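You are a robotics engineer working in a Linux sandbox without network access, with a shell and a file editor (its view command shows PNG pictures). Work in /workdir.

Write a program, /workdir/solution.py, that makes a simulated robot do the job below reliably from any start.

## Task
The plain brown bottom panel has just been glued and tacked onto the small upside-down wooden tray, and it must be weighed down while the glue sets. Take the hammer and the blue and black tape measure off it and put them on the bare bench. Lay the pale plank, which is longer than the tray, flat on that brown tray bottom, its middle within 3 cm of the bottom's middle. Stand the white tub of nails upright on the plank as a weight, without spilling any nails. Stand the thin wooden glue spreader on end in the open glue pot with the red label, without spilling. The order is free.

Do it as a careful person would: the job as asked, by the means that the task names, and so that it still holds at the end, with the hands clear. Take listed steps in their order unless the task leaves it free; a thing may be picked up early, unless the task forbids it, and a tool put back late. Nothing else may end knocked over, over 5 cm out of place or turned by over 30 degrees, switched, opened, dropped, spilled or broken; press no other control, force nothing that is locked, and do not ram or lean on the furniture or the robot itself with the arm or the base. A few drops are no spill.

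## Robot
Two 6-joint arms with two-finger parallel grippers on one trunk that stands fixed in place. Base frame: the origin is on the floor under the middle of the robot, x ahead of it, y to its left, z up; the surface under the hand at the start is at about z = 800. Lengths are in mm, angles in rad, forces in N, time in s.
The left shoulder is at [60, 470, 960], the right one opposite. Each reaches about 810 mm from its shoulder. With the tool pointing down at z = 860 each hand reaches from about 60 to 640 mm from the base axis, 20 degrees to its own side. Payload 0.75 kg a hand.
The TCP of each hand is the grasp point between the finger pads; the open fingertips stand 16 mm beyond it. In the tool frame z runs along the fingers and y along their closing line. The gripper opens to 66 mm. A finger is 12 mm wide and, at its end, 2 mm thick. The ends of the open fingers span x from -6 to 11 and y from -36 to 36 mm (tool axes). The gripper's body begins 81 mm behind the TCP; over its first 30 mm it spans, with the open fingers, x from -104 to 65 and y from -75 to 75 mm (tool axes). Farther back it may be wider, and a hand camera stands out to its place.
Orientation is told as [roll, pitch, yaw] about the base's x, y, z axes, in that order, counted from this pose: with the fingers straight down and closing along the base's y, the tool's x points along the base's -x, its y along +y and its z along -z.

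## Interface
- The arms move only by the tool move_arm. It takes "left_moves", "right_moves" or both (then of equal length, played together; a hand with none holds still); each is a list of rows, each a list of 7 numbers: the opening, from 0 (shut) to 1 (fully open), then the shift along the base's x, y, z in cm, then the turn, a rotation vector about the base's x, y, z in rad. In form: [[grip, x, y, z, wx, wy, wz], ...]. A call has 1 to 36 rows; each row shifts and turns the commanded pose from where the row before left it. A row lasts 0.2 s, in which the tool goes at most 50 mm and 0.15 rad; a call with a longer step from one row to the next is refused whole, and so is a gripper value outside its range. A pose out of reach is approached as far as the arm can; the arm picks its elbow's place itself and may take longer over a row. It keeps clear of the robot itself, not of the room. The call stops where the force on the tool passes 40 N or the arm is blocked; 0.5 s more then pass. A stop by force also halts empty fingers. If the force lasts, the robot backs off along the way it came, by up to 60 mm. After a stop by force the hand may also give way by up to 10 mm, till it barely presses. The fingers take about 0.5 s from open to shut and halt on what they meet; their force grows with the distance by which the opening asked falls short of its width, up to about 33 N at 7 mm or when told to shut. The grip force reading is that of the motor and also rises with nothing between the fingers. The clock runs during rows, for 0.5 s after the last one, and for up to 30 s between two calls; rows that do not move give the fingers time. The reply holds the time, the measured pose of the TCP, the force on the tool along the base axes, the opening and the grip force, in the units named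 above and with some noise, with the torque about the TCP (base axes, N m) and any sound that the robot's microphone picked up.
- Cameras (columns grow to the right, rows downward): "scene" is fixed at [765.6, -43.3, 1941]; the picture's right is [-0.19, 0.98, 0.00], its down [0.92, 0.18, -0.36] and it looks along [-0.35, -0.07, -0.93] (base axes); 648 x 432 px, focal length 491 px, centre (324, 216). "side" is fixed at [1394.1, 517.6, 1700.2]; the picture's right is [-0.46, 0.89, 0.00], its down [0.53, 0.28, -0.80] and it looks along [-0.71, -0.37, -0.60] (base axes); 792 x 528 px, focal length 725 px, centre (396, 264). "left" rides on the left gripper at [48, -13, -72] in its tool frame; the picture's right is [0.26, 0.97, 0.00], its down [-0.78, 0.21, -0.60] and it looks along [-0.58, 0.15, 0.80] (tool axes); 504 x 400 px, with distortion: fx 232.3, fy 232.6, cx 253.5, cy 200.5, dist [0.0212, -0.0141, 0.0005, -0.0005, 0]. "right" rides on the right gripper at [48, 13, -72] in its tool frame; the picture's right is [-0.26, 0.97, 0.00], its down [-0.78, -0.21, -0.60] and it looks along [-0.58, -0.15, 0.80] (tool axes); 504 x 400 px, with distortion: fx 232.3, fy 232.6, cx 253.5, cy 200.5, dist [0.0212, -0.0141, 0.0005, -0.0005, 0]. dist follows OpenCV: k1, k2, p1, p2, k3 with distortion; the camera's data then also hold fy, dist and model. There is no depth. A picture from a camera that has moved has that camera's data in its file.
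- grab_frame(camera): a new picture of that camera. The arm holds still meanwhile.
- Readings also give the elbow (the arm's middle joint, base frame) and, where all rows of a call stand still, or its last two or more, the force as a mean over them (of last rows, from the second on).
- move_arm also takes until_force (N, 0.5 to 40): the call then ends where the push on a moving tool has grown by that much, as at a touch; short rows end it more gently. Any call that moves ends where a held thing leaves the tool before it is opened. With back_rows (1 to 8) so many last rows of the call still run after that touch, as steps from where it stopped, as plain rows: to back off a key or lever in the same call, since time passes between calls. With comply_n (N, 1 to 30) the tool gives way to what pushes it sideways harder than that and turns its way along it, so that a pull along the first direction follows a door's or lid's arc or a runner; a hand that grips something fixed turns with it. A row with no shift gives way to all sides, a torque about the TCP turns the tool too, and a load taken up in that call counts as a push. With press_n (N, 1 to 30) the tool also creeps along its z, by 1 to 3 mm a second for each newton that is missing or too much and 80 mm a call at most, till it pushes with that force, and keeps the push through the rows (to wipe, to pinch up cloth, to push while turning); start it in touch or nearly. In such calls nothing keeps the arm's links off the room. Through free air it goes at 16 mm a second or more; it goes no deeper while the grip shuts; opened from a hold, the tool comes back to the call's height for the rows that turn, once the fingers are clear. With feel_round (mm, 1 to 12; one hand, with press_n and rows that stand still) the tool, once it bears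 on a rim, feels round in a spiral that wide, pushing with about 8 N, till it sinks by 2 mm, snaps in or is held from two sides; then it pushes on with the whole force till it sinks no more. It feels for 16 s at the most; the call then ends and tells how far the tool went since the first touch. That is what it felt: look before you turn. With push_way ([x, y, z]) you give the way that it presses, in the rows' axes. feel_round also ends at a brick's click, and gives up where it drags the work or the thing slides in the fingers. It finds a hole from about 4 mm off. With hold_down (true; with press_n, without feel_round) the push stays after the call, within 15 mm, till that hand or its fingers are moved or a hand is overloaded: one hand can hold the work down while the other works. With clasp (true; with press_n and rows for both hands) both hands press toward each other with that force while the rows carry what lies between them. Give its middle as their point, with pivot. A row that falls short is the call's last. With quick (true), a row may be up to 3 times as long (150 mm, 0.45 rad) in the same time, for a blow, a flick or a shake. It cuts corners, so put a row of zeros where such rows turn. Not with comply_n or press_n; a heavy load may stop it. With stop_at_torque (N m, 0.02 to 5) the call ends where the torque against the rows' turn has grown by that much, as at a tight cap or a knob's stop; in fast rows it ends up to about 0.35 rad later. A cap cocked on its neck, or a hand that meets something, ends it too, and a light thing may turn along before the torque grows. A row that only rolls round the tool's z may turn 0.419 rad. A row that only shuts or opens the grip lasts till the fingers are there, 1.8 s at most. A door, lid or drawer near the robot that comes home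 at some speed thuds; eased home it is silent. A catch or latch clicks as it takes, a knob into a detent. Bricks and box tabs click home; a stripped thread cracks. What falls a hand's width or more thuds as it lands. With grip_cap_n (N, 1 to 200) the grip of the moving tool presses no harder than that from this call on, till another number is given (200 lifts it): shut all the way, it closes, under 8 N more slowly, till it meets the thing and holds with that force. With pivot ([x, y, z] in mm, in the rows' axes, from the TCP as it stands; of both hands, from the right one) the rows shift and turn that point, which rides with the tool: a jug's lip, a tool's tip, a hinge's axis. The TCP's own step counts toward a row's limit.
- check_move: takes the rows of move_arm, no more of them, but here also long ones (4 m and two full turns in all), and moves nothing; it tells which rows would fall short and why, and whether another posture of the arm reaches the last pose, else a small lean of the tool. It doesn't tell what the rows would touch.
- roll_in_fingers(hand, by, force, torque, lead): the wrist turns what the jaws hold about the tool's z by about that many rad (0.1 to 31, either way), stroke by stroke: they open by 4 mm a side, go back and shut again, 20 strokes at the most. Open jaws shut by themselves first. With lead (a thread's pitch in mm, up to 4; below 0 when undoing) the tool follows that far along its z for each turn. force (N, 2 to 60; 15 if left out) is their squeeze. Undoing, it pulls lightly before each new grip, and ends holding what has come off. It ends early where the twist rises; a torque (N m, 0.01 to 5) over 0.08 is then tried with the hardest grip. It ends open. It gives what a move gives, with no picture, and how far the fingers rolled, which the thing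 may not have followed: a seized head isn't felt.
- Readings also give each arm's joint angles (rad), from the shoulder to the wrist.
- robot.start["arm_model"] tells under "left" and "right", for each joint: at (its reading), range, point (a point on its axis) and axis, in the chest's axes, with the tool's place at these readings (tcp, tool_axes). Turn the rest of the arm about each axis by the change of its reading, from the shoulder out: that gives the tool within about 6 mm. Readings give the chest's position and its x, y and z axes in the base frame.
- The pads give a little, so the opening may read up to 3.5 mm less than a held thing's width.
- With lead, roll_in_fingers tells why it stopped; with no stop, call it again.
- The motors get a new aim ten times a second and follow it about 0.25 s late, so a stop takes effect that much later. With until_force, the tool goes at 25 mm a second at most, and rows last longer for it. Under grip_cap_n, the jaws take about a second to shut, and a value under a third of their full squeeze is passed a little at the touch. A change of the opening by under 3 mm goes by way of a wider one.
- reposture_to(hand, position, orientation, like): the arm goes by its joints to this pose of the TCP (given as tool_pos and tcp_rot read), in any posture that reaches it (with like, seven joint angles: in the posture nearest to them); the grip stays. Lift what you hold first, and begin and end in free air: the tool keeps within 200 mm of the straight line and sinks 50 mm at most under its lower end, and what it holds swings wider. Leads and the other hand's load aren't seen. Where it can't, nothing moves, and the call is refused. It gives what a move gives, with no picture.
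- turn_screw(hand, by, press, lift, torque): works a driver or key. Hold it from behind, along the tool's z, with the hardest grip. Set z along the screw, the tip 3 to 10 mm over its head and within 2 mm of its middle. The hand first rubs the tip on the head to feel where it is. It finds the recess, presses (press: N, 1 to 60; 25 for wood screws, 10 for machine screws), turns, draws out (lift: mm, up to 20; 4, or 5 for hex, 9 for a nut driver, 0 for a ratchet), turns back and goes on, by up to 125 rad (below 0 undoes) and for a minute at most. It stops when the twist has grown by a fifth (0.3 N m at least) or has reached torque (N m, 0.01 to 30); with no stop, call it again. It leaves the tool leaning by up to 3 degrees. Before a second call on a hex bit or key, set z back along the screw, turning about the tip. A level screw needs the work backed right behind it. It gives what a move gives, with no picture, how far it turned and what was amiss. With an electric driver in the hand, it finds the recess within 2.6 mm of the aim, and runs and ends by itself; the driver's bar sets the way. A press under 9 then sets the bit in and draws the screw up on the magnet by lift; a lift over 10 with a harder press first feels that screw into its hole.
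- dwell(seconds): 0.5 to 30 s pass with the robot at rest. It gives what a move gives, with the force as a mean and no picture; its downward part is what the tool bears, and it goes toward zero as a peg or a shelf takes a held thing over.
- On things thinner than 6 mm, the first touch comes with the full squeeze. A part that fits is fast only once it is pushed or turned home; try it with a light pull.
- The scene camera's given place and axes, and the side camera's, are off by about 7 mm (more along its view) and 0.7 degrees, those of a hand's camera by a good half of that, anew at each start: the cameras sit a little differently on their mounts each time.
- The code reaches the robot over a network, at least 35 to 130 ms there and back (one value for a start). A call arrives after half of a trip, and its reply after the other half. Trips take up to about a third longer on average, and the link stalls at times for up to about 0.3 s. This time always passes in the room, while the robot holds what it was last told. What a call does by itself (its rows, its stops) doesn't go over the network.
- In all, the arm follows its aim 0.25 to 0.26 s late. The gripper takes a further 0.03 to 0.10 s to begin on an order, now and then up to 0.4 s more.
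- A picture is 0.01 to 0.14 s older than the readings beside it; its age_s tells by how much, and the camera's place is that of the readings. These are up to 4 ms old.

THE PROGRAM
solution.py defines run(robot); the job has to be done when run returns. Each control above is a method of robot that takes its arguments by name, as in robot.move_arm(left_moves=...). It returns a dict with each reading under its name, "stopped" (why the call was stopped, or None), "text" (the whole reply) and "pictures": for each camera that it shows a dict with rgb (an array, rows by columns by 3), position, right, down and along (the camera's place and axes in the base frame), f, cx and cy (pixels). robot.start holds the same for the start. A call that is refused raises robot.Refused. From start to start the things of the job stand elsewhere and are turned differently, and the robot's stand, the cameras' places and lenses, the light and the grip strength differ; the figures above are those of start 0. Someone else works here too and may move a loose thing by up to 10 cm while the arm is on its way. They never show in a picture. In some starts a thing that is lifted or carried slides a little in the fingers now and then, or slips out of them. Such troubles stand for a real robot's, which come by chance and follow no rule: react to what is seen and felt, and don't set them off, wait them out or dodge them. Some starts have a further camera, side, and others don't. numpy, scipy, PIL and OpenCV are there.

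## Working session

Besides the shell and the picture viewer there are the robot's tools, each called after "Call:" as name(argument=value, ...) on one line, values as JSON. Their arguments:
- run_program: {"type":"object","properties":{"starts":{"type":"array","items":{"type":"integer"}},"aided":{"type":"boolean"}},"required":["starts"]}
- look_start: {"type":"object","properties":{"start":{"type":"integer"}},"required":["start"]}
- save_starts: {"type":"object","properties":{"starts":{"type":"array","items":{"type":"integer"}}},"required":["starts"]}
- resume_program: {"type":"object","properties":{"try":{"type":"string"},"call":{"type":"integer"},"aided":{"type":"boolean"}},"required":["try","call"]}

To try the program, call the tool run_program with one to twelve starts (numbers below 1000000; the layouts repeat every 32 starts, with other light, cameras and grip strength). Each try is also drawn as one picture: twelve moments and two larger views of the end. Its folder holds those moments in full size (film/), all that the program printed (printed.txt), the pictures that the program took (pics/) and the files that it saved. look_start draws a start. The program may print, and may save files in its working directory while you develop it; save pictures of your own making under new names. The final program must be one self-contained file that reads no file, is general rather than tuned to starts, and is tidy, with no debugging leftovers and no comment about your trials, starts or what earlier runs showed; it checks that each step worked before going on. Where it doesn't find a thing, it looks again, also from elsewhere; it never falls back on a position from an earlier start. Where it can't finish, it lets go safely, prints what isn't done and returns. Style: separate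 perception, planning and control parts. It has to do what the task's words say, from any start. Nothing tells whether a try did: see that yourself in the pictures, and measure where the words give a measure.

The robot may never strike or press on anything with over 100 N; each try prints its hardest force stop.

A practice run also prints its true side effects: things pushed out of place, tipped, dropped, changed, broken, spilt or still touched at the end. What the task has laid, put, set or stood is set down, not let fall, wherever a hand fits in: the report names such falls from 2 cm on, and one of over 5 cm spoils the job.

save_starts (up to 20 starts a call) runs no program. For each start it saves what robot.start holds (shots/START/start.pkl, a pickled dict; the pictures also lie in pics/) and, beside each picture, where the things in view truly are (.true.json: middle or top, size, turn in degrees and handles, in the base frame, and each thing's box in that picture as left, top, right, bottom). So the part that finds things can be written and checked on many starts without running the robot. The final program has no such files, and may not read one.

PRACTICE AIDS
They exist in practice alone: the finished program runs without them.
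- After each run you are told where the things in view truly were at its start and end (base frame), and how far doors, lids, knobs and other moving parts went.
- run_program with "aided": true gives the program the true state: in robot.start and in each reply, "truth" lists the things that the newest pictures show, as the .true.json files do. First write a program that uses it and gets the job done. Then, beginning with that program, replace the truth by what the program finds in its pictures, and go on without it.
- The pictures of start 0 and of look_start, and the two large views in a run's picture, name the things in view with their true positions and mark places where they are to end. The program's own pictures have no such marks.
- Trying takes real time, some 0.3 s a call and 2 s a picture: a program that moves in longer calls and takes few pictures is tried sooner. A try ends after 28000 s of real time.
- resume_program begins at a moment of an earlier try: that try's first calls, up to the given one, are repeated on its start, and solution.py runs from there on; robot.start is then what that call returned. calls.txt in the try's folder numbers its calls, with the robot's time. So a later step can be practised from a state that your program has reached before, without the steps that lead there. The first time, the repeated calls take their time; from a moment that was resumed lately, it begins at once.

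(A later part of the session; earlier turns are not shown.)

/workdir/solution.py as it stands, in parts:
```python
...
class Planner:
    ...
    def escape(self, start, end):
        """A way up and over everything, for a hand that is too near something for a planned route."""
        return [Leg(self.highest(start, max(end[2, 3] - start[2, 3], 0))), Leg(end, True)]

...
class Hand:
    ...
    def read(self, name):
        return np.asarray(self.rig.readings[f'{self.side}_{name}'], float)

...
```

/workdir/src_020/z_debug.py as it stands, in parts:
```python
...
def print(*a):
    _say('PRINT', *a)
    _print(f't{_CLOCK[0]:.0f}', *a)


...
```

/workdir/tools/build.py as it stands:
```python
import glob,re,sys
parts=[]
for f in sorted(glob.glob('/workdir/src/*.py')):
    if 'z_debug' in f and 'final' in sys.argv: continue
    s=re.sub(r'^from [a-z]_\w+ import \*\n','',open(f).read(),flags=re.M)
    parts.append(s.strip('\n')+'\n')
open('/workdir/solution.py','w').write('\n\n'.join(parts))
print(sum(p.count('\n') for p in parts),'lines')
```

```bash
cd /workdir; cat src/z_debug.py; cat tools/dbg.sh; cat tools/ed.py
```

```text
# ---------------- development only ----------------
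import os, pickle, time, traceback
np.set_printoptions(suppress=True, linewidth=200, precision=1)
_LOG, _STATES, _LINES = [], [], []
_CLOCK = [0.0]
_ALL = [shape for shapes in SHAPES.values() for shape in shapes] + [SPREADER_IN_POT]


def _slim(reply):
    reply = dict(reply)
    reply['pictures'] = {k: {a: b for a, b in v.items() if a != 'rgb'} for k, v in reply.get('pictures', {}).items()}
    return reply


class _Recorder:
    def __init__(self, robot):
        self._robot, self.start, self.Refused = robot, robot.start, robot.Refused
        _LOG.append(('start', {}, _slim(robot.start)))

    def __getattr__(self, name):
        def call(**kw):
            reply = getattr(self._robot, name)(**kw)
            _LOG.append((name, kw, _slim(reply)))
            _CLOCK[0] = reply.get('time_s', _CLOCK[0])
            if reply.get('stopped'):
                _say('STOPPED', reply['stopped'], '|', reply['text'][:300].replace('\n', ' '))
            for line in reply.get('text', '').split('\n'):
                if 'sound' in line or 'heard' in line or 'thud' in line:
                    _say('SOUND', line)
            return reply
        return call


def _say(*a):
    _LINES.append(f'[{len(_LOG) - 1} t{_CLOCK[0]:.0f}] ' + ' '.join(map(str, a)))


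_print = print


def print(*a):
    _say('PRINT', *a)
    _print(f't{_CLOCK[0]:.0f}', *a)


def _six(d):
    return np.r_[d[:3], np.degrees(d[3:])]


def _wrap(owner, name, after):
    inner = getattr(owner, name) if owner else globals()[name]

    def outer(*a, **k):
        result = inner(*a, **k)
        after(result, *a, **k)
        return result
    setattr(owner, name, outer) if owner else globals().__setitem__(name, outer)


def _truth(name):
    for _, _, reply in _LOG[::-1]:
        if 'truth' in reply:
            for t in reply['truth']:
                if t['name'] == name and 'centre' in t:
                    return f"TRUE {t['centre']} yaw {t['yaw']} tilt {t.get('tilt')} z {t.get('foot_top_z')}"
            break
    return ''


def _place(t):
    return f'{t.name[:9]} {apply(t.pose, [t.shape.middle])[0].round()} {np.degrees(heading(t.pose)):.0f}'


def _state(view, world, hand=None):
    _STATES.append(dict(
        call=len(_LOG) - 1, camera=hand.side if hand else 'scene', pose=view.pose, range=view.range,
        blockers=[(b.corners, b.planes, m) for b, m in view._blockers],
        things={n: (_ALL.index(t.shape), t.pose) for n, t in world.things.items()},
        **(dict(mount=hand.mount, opening=hand.opening, load=hand.load and (_ALL.index(hand.load.shape), hand.load.pose)) if hand else {})))
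    if hand and hand.load:
        t = world.things[hand.load.name]
        _say('HELD', _place(t), 'tilt', round(np.degrees(np.arccos(np.clip(t.pose[2, 2], -1, 1))), 1), _truth(t.name), 'open', hand.opening)


_wrap(Hand, 'look', lambda v, h: _state(v, h.world, h))
_wrap(Rig, 'scene', lambda v, rig: _state(v, rig.world))
_wrap(Hand, 'send', lambda r, h, steps: _say('   send', h.side[0], len(steps), _six(np.sum(steps, 0)), '->', h.pose[:3, 3], 'F', h.read('contact_force'), 'open', h.opening))
_wrap(Arm, 'learn', lambda r, arm, reading, true, cov: _say('  learn', arm.side[0], _six(difference(reading, true)), 'left over', _six(difference(arm.true(reading), true))))
_wrap(BenchMap, 'locate', lambda r, *a: r is None and _say('  locate FAILED'))
_wrap(None, 'locate_mount', lambda r, v, m, o: _say('  mount', None if r is None else _six(difference(m, r))))
_wrap(World, 'find', lambda r, w, names, views, *a: names and _say('find', [_place(w.things[n]) if w.knows(n) else n + ' MISSING' for n in names]))
_wrap(World, 'track', lambda r, w, names, views, *a: _say('track lost', list(w.lost), [_place(t) for t in w.things.values()]))
_wrap(None, 'plan_step', lambda r, p, t, g: _say('PLAN', t.name, g.__name__, r and (r.side, float(round(r.cost, 1)), 'tips', apply(r.grasp, [FINGERTIPS])[0], 'z', r.grasp[:3, 2] * 10, 'direct', r.goal is g)))
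_wrap(Hand, 'take', lambda r, h, t, g: _say('TAKEN', t.name, 'open', h.opening, 'grip', h.read('grasp_force')))
_wrap(None, 'change', lambda r, *a: _say('change', round(r, 2)))
_wrap(None, 'has_swung', lambda r, *a: _say('swung', r))
_wrap(Hand, 'settle', lambda r, h, pose, tol, *a: _say('  settled', tol, round(h.miss(pose), 1)))
_wrap(Hand, 'lower', lambda r, h, pose: _say('LOWERED', _six(difference(pose, h.pose)), _place(h.world.things[h.load.name])))
_run = run


def run(robot):
    try:
        _run(_Recorder(robot))
    except Exception:
        traceback.print_exc()
        _say(traceback.format_exc())
    print('cpu', round(time.process_time()), 'calls', len(_LOG))
    if 'REPLAY' not in os.environ:
        pickle.dump((_LOG, _STATES), open('log.pkl', 'wb'))
        open('debug.txt', 'w').write('\n'.join(_LINES) + '\n')
#!/bin/bash
# dbg.sh RUN from to [all]
f=/workdir/runs/$1/debug.txt
awk -v a=${2:-0} -v b=${3:-99999} '{n=substr($1,2)+0; if(n>=a&&n<=b) print}' $f | if [ -z "$4" ]; then grep -v "  send\|  settled\|  learn\|locate FAILED\|  mount\|track lost \[\]"; else cat; fi | sed 's/  */ /g' | cut -c1-${W:-220}
def sub(f, a, b):
    f='/workdir/src/'+f; s=open(f).read(); assert s.count(a)==1,(f,a,s.count(a)); open(f,'w').write(s.replace(a,b))
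```

```bash
cd /workdir; python3 tools/build.py; python3 -c "import solution"
```

```text
2063 lines
```

Call:
run_program(starts=[162,164,167,168,170,172,173,174,176,178,179,180], aided=true)

```text
start 162: the program ran to its end; ended at 521 s after 284 calls; force stops 0; side effects: none; picture: runs/030_start162/film.png
truly, at the start (base frame, mm): tape measure middle [460.0, -205.0, 885.0], turned 90.0 degrees; concrete bench top [930.0, 10.0, 800.0], turned 90.0 degrees; hammer middle [535.0, -193.0, 863.0], turned 90.0 degrees; plank middle [267.0, -132.0, 810.0], turned 90.0 degrees; tray bottom middle [510.0, -145.0, 849.0], turned 90.0 degrees; nail tub middle [531.0, 139.0, 827.0], turned 142.0 degrees; glue spreader middle [407.0, 374.0, 805.0], turned 10.0 degrees; glue pot top [322.0, 202.0, 804.0], turned 63.0 degrees; sanding block middle [310.0, -620.0, 815.0], turned 98.0 degrees; glue pot middle [322.0, 202.0, 858.0], turned 63.0 degrees; tray frame middle [480.0, -685.0, 823.0], turned 94.0 degrees; short slat middle [300.0, -1000.0, 806.0], turned 86.0 degrees; long slat middle [445.0, -960.0, 806.0], turned 88.0 degrees; short slat middle [370.0, -1005.0, 806.0], turned 93.0 degrees; long slat middle [520.0, -965.0, 806.0], turned 92.0 degrees; tray frame middle [510.0, -145.0, 823.0], turned 90.0 degrees
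truly, at the end (base frame, mm): tape measure middle [477.0, -393.0, 833.0], turned 90.0 degrees; concrete bench top [930.0, 10.0, 800.0], turned 90.0 degrees; hammer middle [368.0, -398.0, 811.0], turned 75.0 degrees; plank middle [511.0, -146.0, 862.0], turned 90.0 degrees; tray bottom middle [510.0, -145.0, 849.0], turned 90.0 degrees; nail tub middle [511.0, -144.0, 899.0], turned 98.0 degrees; glue spreader middle [336.0, 193.0, 898.0], turned -45.0 degrees; timber block middle [350.0, 750.0, 822.0], turned 95.0 degrees; sanding block middle [310.0, -620.0, 815.0], turned 98.0 degrees; short slat middle [300.0, -1000.0, 806.0], turned 86.0 degrees
t244 Setback: not where it was: plank
t521 cpu 194 calls 285

start 164: the program ran to its end; ended at 459 s after 237 calls; force stops 0; side effects: none; picture: runs/030_start164/film.png
truly, at the start (base frame, mm): tape measure middle [460.0, -98.0, 885.0], turned 90.0 degrees; concrete bench top [930.0, 60.0, 800.0], turned 90.0 degrees; hammer middle [535.0, -86.0, 863.0], turned 90.0 degrees; plank middle [284.0, 3.0, 810.0], turned 90.0 degrees; tray bottom middle [510.0, -38.0, 849.0], turned 90.0 degrees; nail tub middle [500.0, 229.0, 827.0], turned 114.0 degrees; glue spreader middle [371.0, 393.0, 805.0], turned 178.0 degrees; glue pot top [344.0, 255.0, 804.0], turned 27.0 degrees; glue pot middle [344.0, 255.0, 858.0], turned 27.0 degrees; tray frame middle [510.0, -38.0, 823.0], turned 90.0 degrees
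truly, at the end (base frame, mm): tape measure middle [492.0, -306.0, 833.0], turned 90.0 degrees; hammer middle [384.0, -330.0, 811.0], turned 96.0 degrees; plank middle [509.0, -33.0, 862.0], turned 90.0 degrees; tray bottom middle [510.0, -38.0, 849.0], turned 90.0 degrees; nail tub middle [510.0, -40.0, 899.0], turned 140.0 degrees; glue spreader middle [355.0, 242.0, 898.0], turned -52.0 degrees; glue pot top [344.0, 255.0, 804.0], turned 27.0 degrees; timber block middle [350.0, 800.0, 822.0], turned 95.0 degrees; short slat middle [300.0, -950.0, 806.0], turned 86.0 degrees; sanding block middle [310.0, -570.0, 815.0], turned 98.0 degrees
t400 Not where it was: glue spreader
t459 cpu 177 calls 238

start 167: the program ran to its end; ended at 506 s after 269 calls; force stops 0; side effects: none; picture: runs/030_start167/film.png
truly, at the start (base frame, mm): tape measure middle [461.0, -176.0, 885.0], turned 90.0 degrees; concrete bench top [930.0, 60.0, 800.0], turned 90.0 degrees; hammer middle [536.0, -164.0, 863.0], turned 90.0 degrees; plank middle [292.0, -146.0, 810.0], turned 90.0 degrees; tray bottom middle [510.0, -116.0, 849.0], turned 90.0 degrees; nail tub middle [520.0, 147.0, 827.0], turned -39.0 degrees; glue spreader middle [361.0, 395.0, 805.0], turned 180.0 degrees; glue pot top [357.0, 206.0, 804.0], turned -75.0 degrees; glue pot middle [357.0, 206.0, 858.0], turned -75.0 degrees; tray frame middle [510.0, -116.0, 823.0], turned 90.0 degrees; dry leaf middle [619.0, -380.0, 805.0], turned 26.0 degrees
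truly, at the end (base frame, mm): tape measure middle [499.0, -370.0, 833.0], turned 89.0 degrees; concrete bench top [930.0, 60.0, 800.0], turned 90.0 degrees; hammer middle [387.0, -375.0, 811.0], turned 75.0 degrees; plank middle [510.0, -115.0, 862.0], turned 89.0 degrees; tray bottom middle [510.0, -116.0, 849.0], turned 90.0 degrees; nail tub middle [516.0, -117.0, 899.0], turned -98.0 degrees; glue spreader middle [360.0, 190.0, 898.0], turned -89.0 degrees; glue pot top [357.0, 206.0, 804.0], turned -75.0 degrees; short slat middle [300.0, -950.0, 806.0], turned 86.0 degrees; sanding block middle [310.0, -570.0, 815.0], turned 98.0 degrees; short slat middle [370.0, -955.0, 806.0], turned 93.0 degrees
t506 cpu 185 calls 270

start 168: the program ran to its end; ended at 483 s after 258 calls; force stops 0; side effects: none; picture: runs/030_start168/film.png
truly, at the start (base frame, mm): tape measure middle [460.0, -157.0, 885.0], turned 90.0 degrees; concrete bench top [930.0, 10.0, 800.0], turned 90.0 degrees; hammer middle [535.0, -145.0, 863.0], turned 90.0 degrees; plank middle [259.0, -214.0, 810.0], turned 90.0 degrees; tray bottom middle [510.0, -97.0, 849.0], turned 90.0 degrees; nail tub middle [542.0, 174.0, 827.0], turned 71.0 degrees; glue spreader middle [390.0, 415.0, 805.0], turned 28.0 degrees; glue pot top [264.0, 205.0, 804.0], turned 153.0 degrees; glue pot middle [264.0, 205.0, 858.0], turned 153.0 degrees; tray frame middle [510.0, -97.0, 823.0], turned 90.0 degrees
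truly, at the end (base frame, mm): tape measure middle [499.0, -357.0, 833.0], turned 93.0 degrees; concrete bench top [930.0, 10.0, 800.0], turned 90.0 degrees; hammer middle [370.0, -365.0, 811.0], turned 82.0 degrees; plank middle [513.0, -95.0, 862.0], turned 90.0 degrees; tray bottom middle [510.0, -97.0, 849.0], turned 90.0 degrees; nail tub middle [510.0, -96.0, 899.0], turned 23.0 degrees; glue spreader middle [271.0, 192.0, 899.0], turned -54.0 degrees; glue pot top [264.0, 205.0, 804.0], turned 153.0 degrees; timber block middle [350.0, 750.0, 822.0], turned 95.0 degrees; sanding block middle [310.0, -620.0, 815.0], turned 98.0 degrees
t483 cpu 182 calls 259

start 170: the program ran to its end; ended at 907 s after 414 calls; force stops 0; side effects: none; picture: runs/030_start170/film.png
truly, at the start (base frame, mm): tape measure middle [412.0, -100.0, 885.0], turned 90.0 degrees; concrete bench top [930.0, 10.0, 800.0], turned 90.0 degrees; hammer middle [487.0, -88.0, 863.0], turned 90.0 degrees; plank middle [271.0, -151.0, 810.0], turned 90.0 degrees; tray bottom middle [462.0, -40.0, 849.0], turned 90.0 degrees; nail tub middle [488.0, 174.0, 827.0], turned -11.0 degrees; glue spreader middle [365.0, 348.0, 805.0], turned -142.0 degrees; glue pot top [311.0, 205.0, 804.0], turned -142.0 degrees; glue pot middle [311.0, 205.0, 858.0], turned -142.0 degrees; tray frame middle [462.0, -40.0, 823.0], turned 90.0 degrees
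truly, at the end (base frame, mm): tape measure middle [548.0, -260.0, 833.0], turned 59.0 degrees; concrete bench top [930.0, 10.0, 800.0], turned 90.0 degrees; hammer middle [359.0, -401.0, 811.0], turned 72.0 degrees; plank middle [461.0, -42.0, 862.0], turned 90.0 degrees; tray bottom middle [462.0, -40.0, 849.0], turned 90.0 degrees; nail tub middle [460.0, -41.0, 899.0], turned -25.0 degrees; glue spreader middle [292.0, 203.0, 905.0], turned -171.0 degrees; glue pot top [311.0, 205.0, 804.0], turned -142.0 degrees; timber block middle [350.0, 750.0, 822.0], turned 95.0 degrees; sanding block middle [310.0, -620.0, 815.0], turned 98.0 degrees; short slat middle [300.0, -1000.0, 806.0], turned 86.0 degrees; hand brush middle [430.0, 1020.0, 839.0], turned 176.0 degrees
t211 Setback: the hammer slipped out of the fingers
t325 Setback: the hammer slipped out of the fingers
t450 Setback: the hammer slipped out of the fingers
t674 Setback: the plank slipped out of the fingers
t907 cpu 329 calls 415

start 172: the program ran to its end; ended at 452 s after 237 calls; force stops 0; side effects: none; picture: runs/030_start172/film.png
truly, at the start (base frame, mm): tape measure middle [460.0, -144.0, 885.0], turned 90.0 degrees; concrete bench top [930.0, 60.0, 800.0], turned 90.0 degrees; hammer middle [535.0, -132.0, 863.0], turned 90.0 degrees; plank middle [321.0, -157.0, 810.0], turned 90.0 degrees; tray bottom middle [510.0, -84.0, 849.0], turned 90.0 degrees; nail tub middle [520.0, 237.0, 827.0], turned 178.0 degrees; glue spreader middle [315.0, 382.0, 805.0], turned -53.0 degrees; glue pot middle [353.0, 132.0, 858.0], turned 132.0 degrees; sanding block middle [310.0, -570.0, 815.0], turned 98.0 degrees; tray frame middle [480.0, -635.0, 823.0], turned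 94.0 degrees; long slat middle [445.0, -910.0, 806.0], turned 88.0 degrees; short slat middle [300.0, -950.0, 806.0], turned 86.0 degrees; short slat middle [370.0, -955.0, 806.0], turned 93.0 degrees; long slat middle [520.0, -915.0, 806.0], turned 92.0 degrees; tray frame middle [510.0, -84.0, 823.0], turned 90.0 degrees; dry leaf middle [655.0, -572.0, 803.0], turned 33.0 degrees
truly, at the end (base frame, mm): tape measure middle [557.0, -310.0, 833.0], turned 45.0 degrees; concrete bench top [930.0, 60.0, 800.0], turned 90.0 degrees; hammer middle [377.0, -364.0, 811.0], turned 45.0 degrees; plank middle [514.0, -84.0, 862.0], turned 90.0 degrees; tray bottom middle [510.0, -84.0, 849.0], turned 90.0 degrees; nail tub middle [516.0, -96.0, 899.0], turned -164.0 degrees; glue spreader middle [350.0, 116.0, 897.0], turned -97.0 degrees; glue pot top [353.0, 132.0, 804.0], turned 131.0 degrees; short slat middle [300.0, -950.0, 806.0], turned 86.0 degrees; sanding block middle [310.0, -570.0, 815.0], turned 98.0 degrees; short slat middle [370.0, -955.0, 806.0], turned 93.0 degrees
t391 Not where it was: glue spreader
t452 cpu 181 calls 238

start 173: the program ran to its end; ended at 573 s after 321 calls; force stops 0; side effects: none; picture: runs/030_start173/film.png
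truly, at the start (base frame, mm): tape measure middle [510.0, -222.0, 885.0], turned 90.0 degrees; concrete bench top [980.0, 10.0, 800.0], turned 90.0 degrees; hammer middle [585.0, -210.0, 863.0], turned 90.0 degrees; plank middle [301.0, -237.0, 810.0], turned 90.0 degrees; tray bottom middle [560.0, -162.0, 849.0], turned 90.0 degrees; nail tub middle [588.0, 92.0, 827.0], turned 97.0 degrees; glue spreader middle [491.0, 399.0, 805.0], turned -73.0 degrees; glue pot top [436.0, 164.0, 804.0], turned -44.0 degrees; glue pot middle [436.0, 164.0, 858.0], turned -44.0 degrees; sanding block middle [360.0, -620.0, 815.0], turned 98.0 degrees; tray frame middle [530.0, -685.0, 823.0], turned 94.0 degrees; tray frame middle [560.0, -162.0, 823.0], turned 90.0 degrees; short slat middle [350.0, -1000.0, 806.0], turned 86.0 degrees; short slat middle [420.0, -1005.0, 806.0], turned 93.0 degrees; long slat middle [495.0, -960.0, 806.0], turned 88.0 degrees
truly, at the end (base frame, mm): tape measure middle [519.0, -420.0, 833.0], turned 90.0 degrees; concrete bench top [980.0, 10.0, 800.0], turned 90.0 degrees; hammer middle [415.0, -215.0, 811.0], turned 96.0 degrees; plank middle [563.0, -165.0, 862.0], turned 89.0 degrees; tray bottom middle [560.0, -162.0, 849.0], turned 90.0 degrees; nail tub middle [564.0, -162.0, 899.0], turned 10.0 degrees; glue spreader middle [430.0, 181.0, 897.0], turned 114.0 degrees; glue pot top [436.0, 164.0, 804.0], turned -44.0 degrees; timber block middle [400.0, 750.0, 822.0], turned 95.0 degrees; sanding block middle [360.0, -620.0, 815.0], turned 98.0 degrees; short slat middle [350.0, -1000.0, 806.0], turned 86.0 degrees
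t476 Setback: the glue spreader has swung in the fingers
t573 cpu 191 calls 322

start 174: the program ran to its end; ended at 493 s after 264 calls; force stops 0; side effects: none; picture: runs/030_start174/film.png
truly, at the start (base frame, mm): tape measure middle [460.0, -171.0, 885.0], turned 90.0 degrees; concrete bench top [930.0, 10.0, 800.0], turned 90.0 degrees; hammer middle [535.0, -159.0, 863.0], turned 90.0 degrees; plank middle [358.0, -197.0, 810.0], turned 90.0 degrees; tray bottom middle [510.0, -111.0, 849.0], turned 90.0 degrees; nail tub middle [553.0, 176.0, 827.0], turned 172.0 degrees; glue spreader middle [321.0, 323.0, 805.0], turned 179.0 degrees; glue pot top [312.0, 139.0, 804.0], turned 71.0 degrees; glue pot middle [312.0, 139.0, 858.0], turned 71.0 degrees; tray frame middle [510.0, -111.0, 823.0], turned 90.0 degrees
truly, at the end (base frame, mm): tape measure middle [527.0, -444.0, 833.0], turned 90.0 degrees; hammer middle [421.0, -424.0, 811.0], turned 60.0 degrees; plank middle [510.0, -115.0, 862.0], turned 90.0 degrees; tray bottom middle [510.0, -111.0, 849.0], turned 90.0 degrees; nail tub middle [514.0, -113.0, 899.0], turned 107.0 degrees; glue spreader middle [300.0, 127.0, 898.0], turned -144.0 degrees; glue pot top [312.0, 139.0, 804.0], turned 71.0 degrees; timber block middle [350.0, 750.0, 822.0], turned 95.0 degrees; sanding block middle [310.0, -620.0, 815.0], turned 98.0 degrees; short slat middle [300.0, -1000.0, 806.0], turned 86.0 degrees
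t493 cpu 190 calls 265

start 176: the program ran to its end; ended at 514 s after 271 calls; force stops 0; side effects: none; picture: runs/030_start176/film.png
truly, at the start (base frame, mm): tape measure middle [460.0, -67.0, 885.0], turned 90.0 degrees; concrete bench top [930.0, 10.0, 800.0], turned 90.0 degrees; hammer middle [535.0, -55.0, 863.0], turned 90.0 degrees; plank middle [278.0, 21.0, 810.0], turned 90.0 degrees; tray bottom middle [510.0, -7.0, 849.0], turned 90.0 degrees; nail tub middle [531.0, 219.0, 827.0], turned 164.0 degrees; glue spreader middle [506.0, 453.0, 805.0], turned -125.0 degrees; glue pot top [380.0, 304.0, 804.0], turned -156.0 degrees; glue pot middle [380.0, 304.0, 858.0], turned -156.0 degrees; tray frame middle [510.0, -7.0, 823.0], turned 90.0 degrees; glue pot lid middle [650.0, 400.0, 805.0], turned 90.0 degrees
truly, at the end (base frame, mm): tape measure middle [504.0, -286.0, 833.0], turned 91.0 degrees; concrete bench top [930.0, 10.0, 800.0], turned 90.0 degrees; hammer middle [395.0, 58.0, 811.0], turned 90.0 degrees; plank middle [512.0, -6.0, 862.0], turned 76.0 degrees; tray bottom middle [510.0, -7.0, 849.0], turned 90.0 degrees; nail tub middle [517.0, -9.0, 899.0], turned 153.0 degrees; glue spreader middle [390.0, 291.0, 898.0], turned -53.0 degrees; glue pot top [380.0, 304.0, 804.0], turned -156.0 degrees; timber block middle [350.0, 750.0, 822.0], turned 95.0 degrees; sanding block middle [310.0, -620.0, 815.0], turned 98.0 degrees; short slat middle [300.0, -1000.0, 806.0], turned 86.0 degrees
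t514 cpu 183 calls 272

start 178: the program ran to its end; ended at 456 s after 233 calls; force stops 0; side effects: none; picture: runs/030_start178/film.png
truly, at the start (base frame, mm): tape measure middle [460.0, -154.0, 885.0], turned 90.0 degrees; concrete bench top [930.0, 60.0, 800.0], turned 90.0 degrees; hammer middle [535.0, -142.0, 863.0], turned 90.0 degrees; plank middle [325.0, -76.0, 810.0], turned 90.0 degrees; tray bottom middle [510.0, -94.0, 849.0], turned 90.0 degrees; nail tub middle [560.0, 186.0, 827.0], turned -99.0 degrees; glue spreader middle [339.0, 458.0, 805.0], turned 171.0 degrees; glue pot top [349.0, 197.0, 804.0], turned -171.0 degrees; glue pot middle [349.0, 197.0, 858.0], turned -171.0 degrees; sanding block middle [310.0, -570.0, 815.0], turned 98.0 degrees; tray frame middle [480.0, -635.0, 823.0], turned 94.0 degrees; long slat middle [445.0, -910.0, 806.0], turned 88.0 degrees; short slat middle [300.0, -950.0, 806.0], turned 86.0 degrees; short slat middle [370.0, -955.0, 806.0], turned 93.0 degrees; long slat middle [520.0, -915.0, 806.0], turned 92.0 degrees; tray frame middle [510.0, -94.0, 823.0], turned 90.0 degrees
truly, at the end (base frame, mm): tape measure middle [538.0, -336.0, 833.0], turned 89.0 degrees; concrete bench top [930.0, 60.0, 800.0], turned 90.0 degrees; hammer middle [454.0, -363.0, 811.0], turned 145.0 degrees; plank middle [513.0, -91.0, 862.0], turned 90.0 degrees; tray bottom middle [510.0, -94.0, 849.0], turned 90.0 degrees; nail tub middle [512.0, -98.0, 899.0], turned -72.0 degrees; glue spreader middle [356.0, 182.0, 898.0], turned -75.0 degrees; glue pot top [349.0, 197.0, 804.0], turned -171.0 degrees; timber block middle [350.0, 800.0, 822.0], turned 95.0 degrees; sanding block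 middle [310.0, -570.0, 815.0], turned 98.0 degrees; short slat middle [300.0, -950.0, 806.0], turned 86.0 degrees; short slat middle [370.0, -955.0, 806.0], turned 93.0 degrees
t397 Not where it was: glue spreader
t456 cpu 178 calls 234

start 179: the program ran to its end; ended at 447 s after 229 calls; force stops 0; side effects: none; picture: runs/030_start179/film.png
truly, at the start (base frame, mm): tape measure middle [457.0, -259.0, 885.0], turned 86.0 degrees; concrete bench top [930.0, 10.0, 800.0], turned 90.0 degrees; hammer middle [536.0, -261.0, 863.0], turned 90.0 degrees; plank middle [376.0, -154.0, 810.0], turned 90.0 degrees; tray bottom middle [510.0, -213.0, 849.0], turned 90.0 degrees; nail tub middle [544.0, 43.0, 827.0], turned 71.0 degrees; glue spreader middle [496.0, 283.0, 805.0], turned 92.0 degrees; glue pot top [285.0, 26.0, 804.0], turned -124.0 degrees; glue pot middle [285.0, 26.0, 858.0], turned -124.0 degrees; tray frame middle [510.0, -213.0, 823.0], turned 90.0 degrees; dry leaf middle [619.0, -430.0, 805.0], turned 26.0 degrees; sanding block middle [310.0, -620.0, 815.0], turned 98.0 degrees
truly, at the end (base frame, mm): tape measure middle [338.0, -410.0, 833.0], turned 86.0 degrees; concrete bench top [930.0, 10.0, 800.0], turned 90.0 degrees; hammer middle [525.0, -475.0, 811.0], turned 165.0 degrees; plank middle [508.0, -211.0, 862.0], turned 104.0 degrees; tray bottom middle [510.0, -213.0, 849.0], turned 90.0 degrees; nail tub middle [515.0, -212.0, 899.0], turned 16.0 degrees; glue spreader middle [266.0, 41.0, 904.0], turned 132.0 degrees; glue pot top [285.0, 26.0, 804.0], turned -124.0 degrees; timber block middle [350.0, 750.0, 822.0], turned 95.0 degrees; sanding block middle [310.0, -620.0, 815.0], turned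 98.0 degrees; short slat middle [300.0, -1000.0, 806.0], turned 86.0 degrees
t447 cpu 171 calls 230

start 180: the program ran to its end; ended at 429 s after 233 calls; force stops 0; side effects: none; picture: runs/030_start180/film.png
truly, at the start (base frame, mm): tape measure middle [450.0, -133.0, 885.0], turned 93.0 degrees; concrete bench top [930.0, 60.0, 800.0], turned 90.0 degrees; hammer middle [535.0, -114.0, 863.0], turned 90.0 degrees; plank middle [286.0, -109.0, 810.0], turned 90.0 degrees; tray bottom middle [510.0, -66.0, 849.0], turned 90.0 degrees; nail tub middle [575.0, 198.0, 827.0], turned -168.0 degrees; glue spreader middle [301.0, 348.0, 805.0], turned 158.0 degrees; glue pot top [269.0, 226.0, 804.0], turned 113.0 degrees; glue pot middle [269.0, 226.0, 858.0], turned 113.0 degrees; tray frame middle [510.0, -66.0, 823.0], turned 90.0 degrees; twig middle [672.0, 235.0, 801.0], turned 29.0 degrees
truly, at the end (base frame, mm): tape measure middle [480.0, -335.0, 833.0], turned 94.0 degrees; hammer middle [383.0, -359.0, 811.0], turned 85.0 degrees; plank middle [510.0, -64.0, 862.0], turned 90.0 degrees; tray bottom middle [510.0, -66.0, 849.0], turned 90.0 degrees; nail tub middle [515.0, -66.0, 899.0], turned 166.0 degrees; glue spreader middle [260.0, 212.0, 898.0], turned -127.0 degrees; glue pot top [269.0, 226.0, 804.0], turned 113.0 degrees; timber block middle [350.0, 800.0, 822.0], turned 95.0 degrees; short slat middle [300.0, -950.0, 806.0], turned 86.0 degrees; sanding block middle [310.0, -570.0, 815.0], turned 98.0 degrees; short slat middle [370.0, -955.0, 806.0], turned 93.0 degrees
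t429 cpu 170 calls 234
```

```bash
cd /workdir; W=200 tools/dbg.sh 030_start170 0 330
```

```text
[6 t20] find ['tray [452. -44. 826.] 90', 'plank [ 260. -156. 810.] 90', 'nail tub [480. 170. 827.] 0', 'tape meas [ 404. -103. 886.] 90', 'hammer [479. -94. 864.] -89', 'glue pot [303. 202. 858.] 0',
[16 t58] find ['tray [452. -44. 826.] 89', 'plank [ 260. -156. 810.] 90', 'nail tub [480. 171. 827.] 0', 'tape meas [ 404. -102. 886.] 89', 'hammer [483. -94. 864.] -90', 'glue pot [302. 202. 858.] 0'
[16 t58] PLAN tape measure aside_goal ('right', 2.2, 'tips', array([ 0., 0., 27.]), 'z', array([ 0., 0., -10.]), 'direct', True)
[36 t118] TAKEN tape measure open 31.6 grip 22.9
[42 t131] HELD tape meas [ 535. -268. 860.] 58 tilt 0.4 TRUE [546.0, -262.0, 863.0] yaw 59.0 tilt 1 z [829.0, 897.0] open 31.6
[56 t143] LOWERED [ 1.5 1.2 -2.9 0.3 -0.9 0.3] tape meas [ 537. -264. 831.] 58
[62 t157] PLAN hammer aside_goal ('right', 3.1, 'tips', array([26. , 0. , 4.8]), 'z', array([-4.7, 0. , -8.8]), 'direct', True)
[80 t205] TAKEN hammer open 24.8 grip 23.5
[82 t211] STOPPED stopped in row 11 (right hand): the held thing left the tool; the commanded pose is now the measured one | time_s: 210.8 left_tool_pos: [128.6, 776.7, 1120.1] left_tcp_rot: [0.033, -
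[82 t211] PRINT Setback: the hammer slipped out of the fingers
[87 t222] track lost ['hammer'] ['tray [453. -44. 826.] 90', 'plank [ 260. -156. 810.] 90', 'nail tub [480. 170. 827.] 0', 'tape meas [ 537. -264. 834.] 62', 'hammer [ 441. -213. 862.] -90', 'glue pot
[87 t222] find ['hammer [ 465. -139. 862.] -90']
[97 t255] find ['hammer [ 468. -138. 862.] -90']
[97 t255] PLAN hammer aside_goal ('right', 2.6, 'tips', array([26. , 0. , 4.2]), 'z', array([-3.4, 0. , -9.4]), 'direct', True)
[117 t322] TAKEN hammer open 24.8 grip 23.3
[119 t325] STOPPED stopped in row 2 (right hand): the held thing left the tool; the commanded pose is now the measured one | time_s: 325.3 left_tool_pos: [126.6, 778.4, 1120.3] left_tcp_rot: [0.033, -
[119 t325] PRINT Setback: the hammer slipped out of the fingers
[125 t343] track lost ['hammer'] ['tray [453. -44. 826.] 90', 'plank [ 260. -156. 810.] 90', 'nail tub [480. 170. 827.] 0', 'tape meas [ 538. -264. 834.] 63', 'hammer [ 466. -136. 862.] -90', 'glue po
[125 t343] find ['hammer [ 439. -143. 863.] -94']
[135 t378] find ['hammer [ 454. -143. 863.] -94']
[135 t378] PLAN hammer aside_goal ('right', 2.5, 'tips', array([26. , 0. , 3.4]), 'z', array([-1.7, 0. , -9.8]), 'direct', True)
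[155 t447] TAKEN hammer open 25.0 grip 23.0
[156 t450] PRINT Setback: the hammer slipped out of the fingers
[157 t451] STOPPED stopped in row 2 (right hand): the held thing left the tool; the commanded pose is now the measured one | time_s: 450.7 left_tool_pos: [127.4, 779.3, 1120.1] left_tcp_rot: [0.031, -
[164 t472] track lost ['hammer'] ['tray [453. -44. 826.] 90', 'plank [ 260. -156. 810.] 90', 'nail tub [480. 170. 827.] 0', 'tape meas [ 538. -264. 834.] 62', 'hammer [ 449. -144. 863.] -93', 'glue po
[164 t472] find ['hammer [ 447. -147. 863.] -93']
[174 t502] find ['hammer [ 450. -148. 863.] -94']
[174 t502] PLAN hammer aside_goal ('right', 2.5, 'tips', array([26. , 0. , 3.4]), 'z', array([-1.7, 0. , -9.8]), 'direct', True)
[196 t555] TAKEN hammer open 24.7 grip 23.3
[201 t565] HELD hammer [ 349. -408. 837.] -108 tilt 0.6 TRUE [358.0, -401.0, 837.0] yaw 72.0 tilt 1 z [823.0, 851.0] open 24.7
[211 t573] LOWERED [ 2. 0.4 -2.1 0.7 -0.6 -0.1] hammer [ 349. -406. 808.] -108
[217 t584] PLAN nail tub aside_goal ('left', 2.1, 'tips', array([30.8, 53.3, 27. ]), 'z', array([-1.1, -1.9, -9.8]), 'direct', True)
[237 t614] TAKEN nail tub open 2.5 grip 22.7
[243 t623] HELD nail tub [550. 320. 850.] 15 tilt 0.2 TRUE [560.0, 325.0, 850.0] yaw 5.0 tilt 1 z [821.0, 879.0] open 2.8
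[254 t632] LOWERED [ 4.3 0.5 -0.7 -0.3 -1.1 0.7] nail tub [555. 320. 826.] 16
[261 t645] PLAN plank plank_goal ('right', 1.1, 'tips', array([0., 0., 5.]), 'z', array([ 3.4, 0. , -9.4]), 'direct', True)
[277 t670] TAKEN plank open 53.7 grip 22.1
[278 t674] STOPPED stopped in row 7 (right hand): the held thing left the tool; the commanded pose is now the measured one | time_s: 673.5 left_tool_pos: [123.4, 778.1, 1121.9] left_tcp_rot: [0.024, -
[278 t674] PRINT Setback: the plank slipped out of the fingers
[283 t684] track lost ['plank'] ['tray [453. -45. 826.] 90', 'plank [ 258. -156. 810.] 90', 'nail tub [558. 321. 827.] 15', 'tape meas [ 538. -264. 834.] 62', 'hammer [ 348. -405. 812.] -107', 'glue p
[283 t684] find ['plank [ 256. -159. 810.] 90']
[293 t715] find ['plank [ 255. -159. 810.] 91']
[293 t715] PLAN plank plank_goal ('right', 1.2, 'tips', array([0., 0., 5.]), 'z', array([ 3.4, 0. , -9.4]), 'direct', True)
[311 t746] TAKEN plank open 53.7 grip 23.4
[317 t755] HELD plank [452. -45. 886.] 90 tilt 0.4 TRUE [460.0, -42.0, 886.0] yaw 90.0 tilt 1 z [874.0, 898.0] open 53.6
[327 t764] LOWERED [ 1.4 0.5 -0.2 0.6 -0.2 -0.3] plank [454. -44. 862.] 89
```

View /workdir/runs/030_start170/film.png

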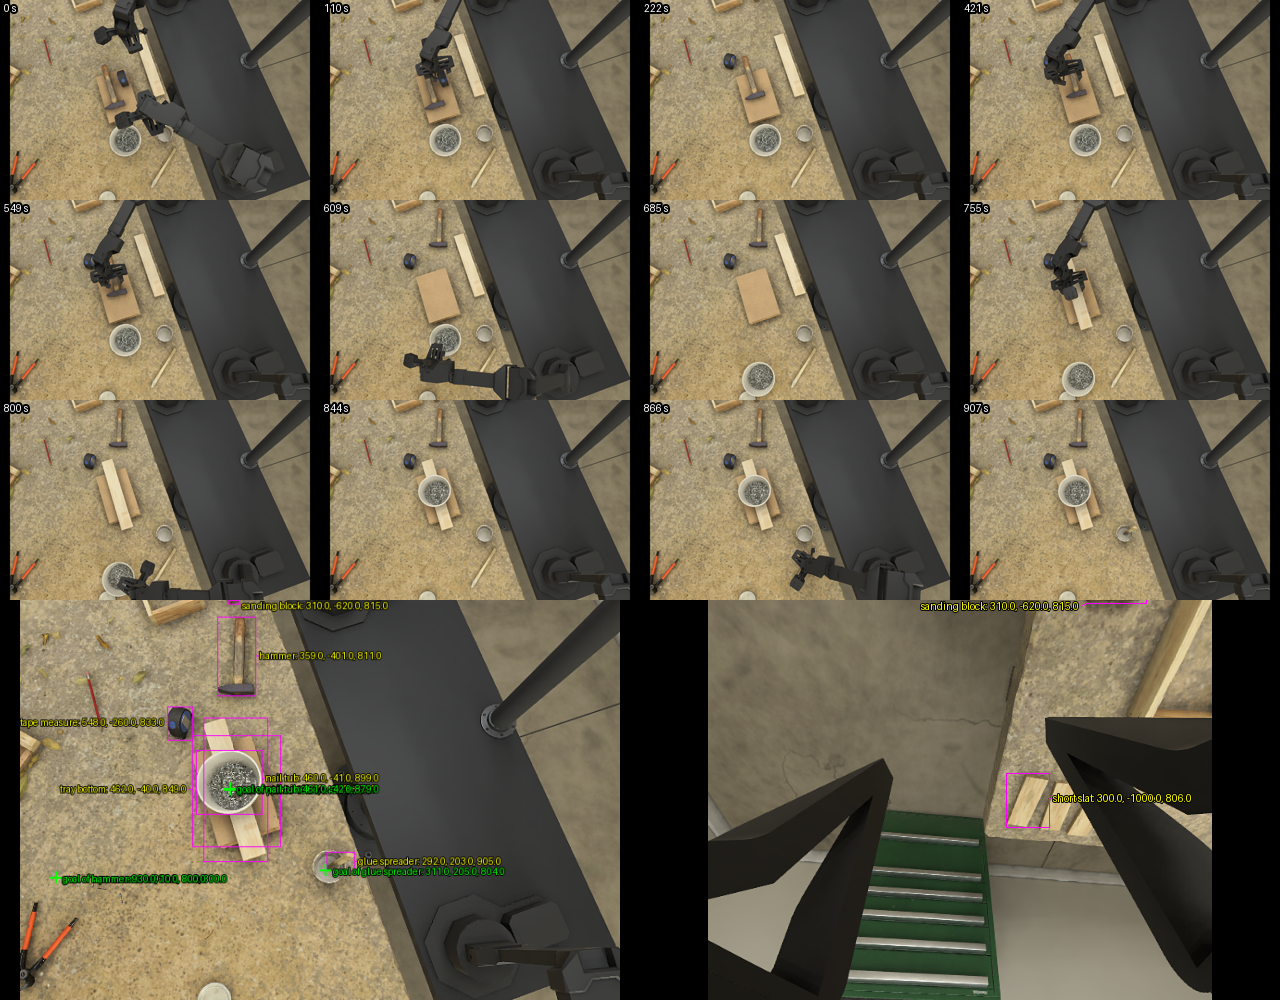

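```bash
cd /workdir; W=170 tools/dbg.sh 030_start170 76 83 all | grep -v track; echo; W=170 tools/dbg.sh 030_start170 113 120 all| grep -v track; echo;  W=170 tools/dbg.sh 030_start170 151 158 all| grep -v track; echo; W=170 tools/dbg.sh 030_start170 192 202 all| grep -v track; cat tools/slips.py
```

```text
[76 t202] send r 2 [ 2. 7.1 -5.4 0.5 -0.2 -0.3] -> [472.2 -34.4 873.9] F [-17.2 -15.7 1.2] open 47.5
[77 t203] send r 1 [ 0.4 3.4 -4.5 0.1 -0.1 -0.2] -> [472.4 -31. 869.6] F [-17.4 -15.5 0.8] open 47.5
[77 t203] settled 1.5 0.4
[78 t203] locate FAILED
[80 t205] send r 2 [0. 0. 0. 0. 0. 0.] -> [472.6 -29.7 869.4] F [-20.3 -17.2 0.1] open 24.8
[80 t205] TAKEN hammer open 24.8 grip 23.5
[81 t207] send r 9 [-0.2 -0.1 48. 0. 0. -0. ] -> [472. -31.2 890.2] F [ -4.9 -3.8 -11. ] open 24.8
[81 t207] settled 6 3.6
[82 t211] STOPPED stopped in row 11 (right hand): the held thing left the tool; the commanded pose is now the measured one | time_s: 210.8 left_tool_pos: [128.6, 776.7, 1
[82 t211] PRINT Setback: the hammer slipped out of the fingers
[83 t212] send r 2 [0. 0. 0. 0. 0. 0.] -> [ 433.5 -149.9 909.5] F [-14.4 -8.4 -0.8] open 0.1

[113 t319] send r 1 [-0.6 2.8 -4.5 -0. -0.2 0.3] -> [459.1 -71.7 871.3] F [-2.9 -3.4 4.5] open 47.6
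[114 t320] send r 1 [-1.1 -0.8 -2.3 -0.3 0.6 -0. ] -> [458.2 -71.4 869.2] F [-1.3 -2.2 3.8] open 47.6
[114 t320] settled 1.5 1.1
[115 t320] locate FAILED
[117 t322] send r 2 [0. 0. 0. 0. 0. 0.] -> [458. -71.4 868.9] F [-3.6 -2.2 4.8] open 24.8
[117 t322] TAKEN hammer open 24.8 grip 23.3
[118 t324] send r 8 [-0.2 -0.1 46.3 0. 0. -0. ] -> [454.6 -74.2 887.7] F [-2.3 -1. -7.8] open 26.3
[119 t325] STOPPED stopped in row 2 (right hand): the held thing left the tool; the commanded pose is now the measured one | time_s: 325.3 left_tool_pos: [126.6, 778.4, 1
[119 t325] PRINT Setback: the hammer slipped out of the fingers
[120 t326] send r 2 [0. 0. 0. 0. 0. 0.] -> [457.9 -72. 895.4] F [-9.6 -7.2 -1.2] open 0.0

[151 t445] send r 2 [ -0.3 2.5 -11.5 -0. 0.1 0.1] -> [448. -75.3 876.3] F [4.5 2.8 6.4] open 47.6
[152 t446] send r 1 [ 0.2 0.1 -5.8 -0. 0.1 -0. ] -> [447.9 -75.2 870.7] F [3.4 3.8 6.4] open 47.6
[152 t446] settled 1.5 0.3
[153 t446] locate FAILED
[155 t447] send r 2 [0. 0. 0. 0. 0. 0.] -> [447.7 -75.3 869.5] F [-2.5 -3.4 4.6] open 25.0
[155 t447] TAKEN hammer open 25.0 grip 23.0
[156 t450] PRINT Setback: the hammer slipped out of the fingers
[157 t451] STOPPED stopped in row 2 (right hand): the held thing left the tool; the commanded pose is now the measured one | time_s: 450.7 left_tool_pos: [127.4, 779.3, 1
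[157 t451] send r 2 [0. 0. 0. 0. 0. 0.] -> [445.1 -76.9 892.7] F [-0.2 0. -0.8] open 0.0
[158 t454] send r 14 [-0.4 -0.3 78.9 0. 0. -0.1] -> [446. -75.1 966.3] F [-12.5 -11.5 -8.1] open 0.0

[192 t553] send r 1 [-0.2 1. -4.7 -0.1 0.1 -0.2] -> [444.3 -78.8 872.2] F [2. 1.5 5. ] open 47.6
[193 t554] send r 1 [ 0.6 -0.5 -1.7 -0.1 0. -0.2] -> [444.4 -78.7 870.8] F [3.9 2.6 6.6] open 47.6
[193 t554] settled 1.5 0.9
[194 t554] locate FAILED
[196 t555] send r 2 [0. 0. 0. 0. 0. 0.] -> [444.1 -78.7 868.9] F [-8.6 -9.4 1.5] open 24.7
[196 t555] TAKEN hammer open 24.7 grip 23.3
[197 t558] send r 8 [-0.2 -0.2 45.7 0. 0. -0. ] -> [440.9 -81.5 890.4] F [ -8.1 -7.2 -10.4] open 24.7
[197 t558] settled 6 4.9
[198 t562] send r 17 [ -77.9 -259.6 -0.3 1.3 -2.5 -14.9] -> [ 362.1 -336.3 906.7] F [14.4 6.3 -5.2] open 24.7
[199 t563] send r 2 [ -2. -4.2 -16.4 -0.7 0.8 0.2] -> [ 360.4 -340. 900.8] F [3.2 2.3 2. ] open 24.7
[199 t563] settled 6 10.4
[200 t565] send r 5 [ -0.1 -0.5 -58.3 -0.6 1.3 0.1] -> [ 360.2 -340.8 844.5] F [2.2 1.5 3.3] open 24.7
[200 t565] settled 6 2.0
[201 t565] locate FAILED
[201 t565] HELD hammer [ 349. -408. 837.] -108 tilt 0.6 TRUE [358.0, -401.0, 837.0] yaw 72.0 tilt 1 z [823.0, 851.0] open 24.7
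[202 t565] settled 2.5 2.0
from runlog import *
import re
n=0
for d in sorted(os.listdir('/workdir/runs')):
    f=f'/workdir/runs/{d}/debug.txt'
    if not os.path.exists(f) or int(d[:3]) in (18,19,22,23): continue
    try: L,S=pickle.load(open(f'/workdir/runs/{d}/log.pkl','rb'))
    except Exception: continue
    n+=1
    for i,(name,kw,rep) in enumerate(L):
        if rep.get('stopped') and 'left the tool' in rep['stopped']:
            side='left' if 'left_moves' in kw else 'right'
            taken=[l for l in open(f) if 'TAKEN' in l and int(l[1:].split()[0])<=i]
            if not taken: continue
            t=taken[-1]; c=int(t[1:].split()[0]); nm=re.search(r'TAKEN (.*?) open',t).group(1)
            p0=np.array(L[c][2].get(side+'_tool_pos') or L[c-1][2][side+'_tool_pos']); p1=np.array(rep[side+'_tool_pos'])
            after=[x for l in L[i:i+8] for x in l[2].get('truth',[]) if x['name']==nm and 'centre' in x]
            print(d,nm,'rise',round(p1[2]-p0[2]),'across',round(length((p1-p0)[:2])),'->',after and (after[-1]['foot_top_z'],after[-1]['tilt']))
print(n,'runs')
```

```bash
cd /workdir; awk 'length>120{print FILENAME":"FNR": "length": "$0}' src/[a-i]*.py; python3 tools/build.py final; python3 - <<'E'
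import ast,re
s=open('/workdir/solution.py').read()
t=ast.parse(s)
names=set()
for n in ast.walk(t):
    if isinstance(n,(ast.FunctionDef,ast.ClassDef)): names.add(n.name)
    if isinstance(n,ast.Name) and isinstance(n.ctx,ast.Store): names.add(n.id)
    if isinstance(n,ast.Attribute) and isinstance(n.ctx,ast.Store): names.add(n.attr)
    if isinstance(n,ast.arg): names.add(n.arg)
    if isinstance(n,(ast.Import,ast.ImportFrom)):
        for a in n.names: names.add(a.asname or a.name)
print([n for n in sorted(names) if len(re.findall(r'\b'+re.escape(n)+r'\b',s))<2])
E
python3 -m pyflakes solution.py 2>&1 | head; python3 -m pycodestyle --max-line-length=120 solution.py 2>&1 | head -3
```

```text
src/b_shapes.py:51: 122:         return length(other.middle - self.middle) + abs(turned) * length(self.shape.corners - self.shape.middle).max() / 2
src/c_view.py:199: 126:         return self.view.focal[0] / np.maximum((apply(pose, self.points.mean(1)) - self.view.eye) @ self.view.pose[:3, 2], 20)
src/d_hand_view.py:75: 122:     edges = [((8.3, 2.1, 15.8), (18.75, 24.8, -36), 0.04, 0.6, 14), ((-1.5, 0, 15.8), (-19.9, 5.05, -36), 0.04, 0.85, 16),
src/e_world.py:133: 124:         """Tell if the spreader is in the pot: then the pot's mouth, and little round it, has changed since it was empty."""
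src/g_plan.py:59: 127:         (grasp(tips, way + end + skew, lean, tilt, opening), cost + 2 * lean ** 2 + (8 + 6 * cost) * abs(tilt) + 3 * abs(skew))
src/g_plan.py:91: 122:     return Options.of((grasp((x, side * y, 8), side * way + end, np.radians(lean), tilt, 66), cost + more + 8 * abs(tilt))
src/g_plan.py:96: 121:     """Grasps on the clean part, at best leaning so that the hand stays above the pot when the spreader hangs upright."""
src/g_plan.py:100: 129:     return Options.of((grasp((x, 0, 0), azimuth + skew, np.radians(lean), tilt, 40), cost + more + 3 * abs(skew) + 8 * abs(tilt))
src/g_plan.py:132: 121:     costs = length(poses[:, :2, 3] - thing.place[:2]) / 150 + 0.4 * np.abs(wrapped(heading(poses) - heading(thing.pose)))
src/g_plan.py:138: 122:     for other in (world.things[name] for name in ('nail tub', 'glue pot') if name in world.things and name != thing.name):
src/g_plan.py:176: 122:         (world.things['tray'].pose @ frame(about(Z, end + skew), (x, y, TRAY.height)), 5 * abs(skew) + np.hypot(x, y) / 8)
src/g_plan.py:186: 124:     near = (np.abs(wrapped(heading(poses) - heading(thing.pose))) < 0.3) & (length(poses[:, :2, 3] - thing.place[:2]) < 140)
src/g_plan.py:187: 125:     return Goal(Options(poses[near], costs[near]), grasps=plank_grasps((-158, -135, -105, -75, 75, 105, 135, 158), [5], [0]))
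src/g_plan.py:279: 124:         gaps = np.min([np.minimum(clearance(stage, fingers, beside), clearance(stage, PALM_SKIN, bodies + thing.bodies) - 5)
src/g_plan.py:296: 121:         grasps, costs, onward = grasps[kept], costs[kept] + self.crowding(thing.pose @ grasps[kept], thing), onward[kept]
src/g_plan.py:298: 122:             gaps = clearance(backed(grasps, share * handling.standoff), finger_skin(handling.opening), thing.shape.bodies)
src/g_plan.py:315: 124:         costs = starts.costs[:, None] + goal.places.costs + 0.3 * travel + np.maximum(*map(self.arm.strain, (ends, hovers)))
src/i_job.py:134: 121:         """Go to above a grasp and then to just before it; stop where anything is seen to have moved, and return that."""
1952 lines
[]
python3.13: No module named pyflakes
python3.13: No module named pycodestyle
```

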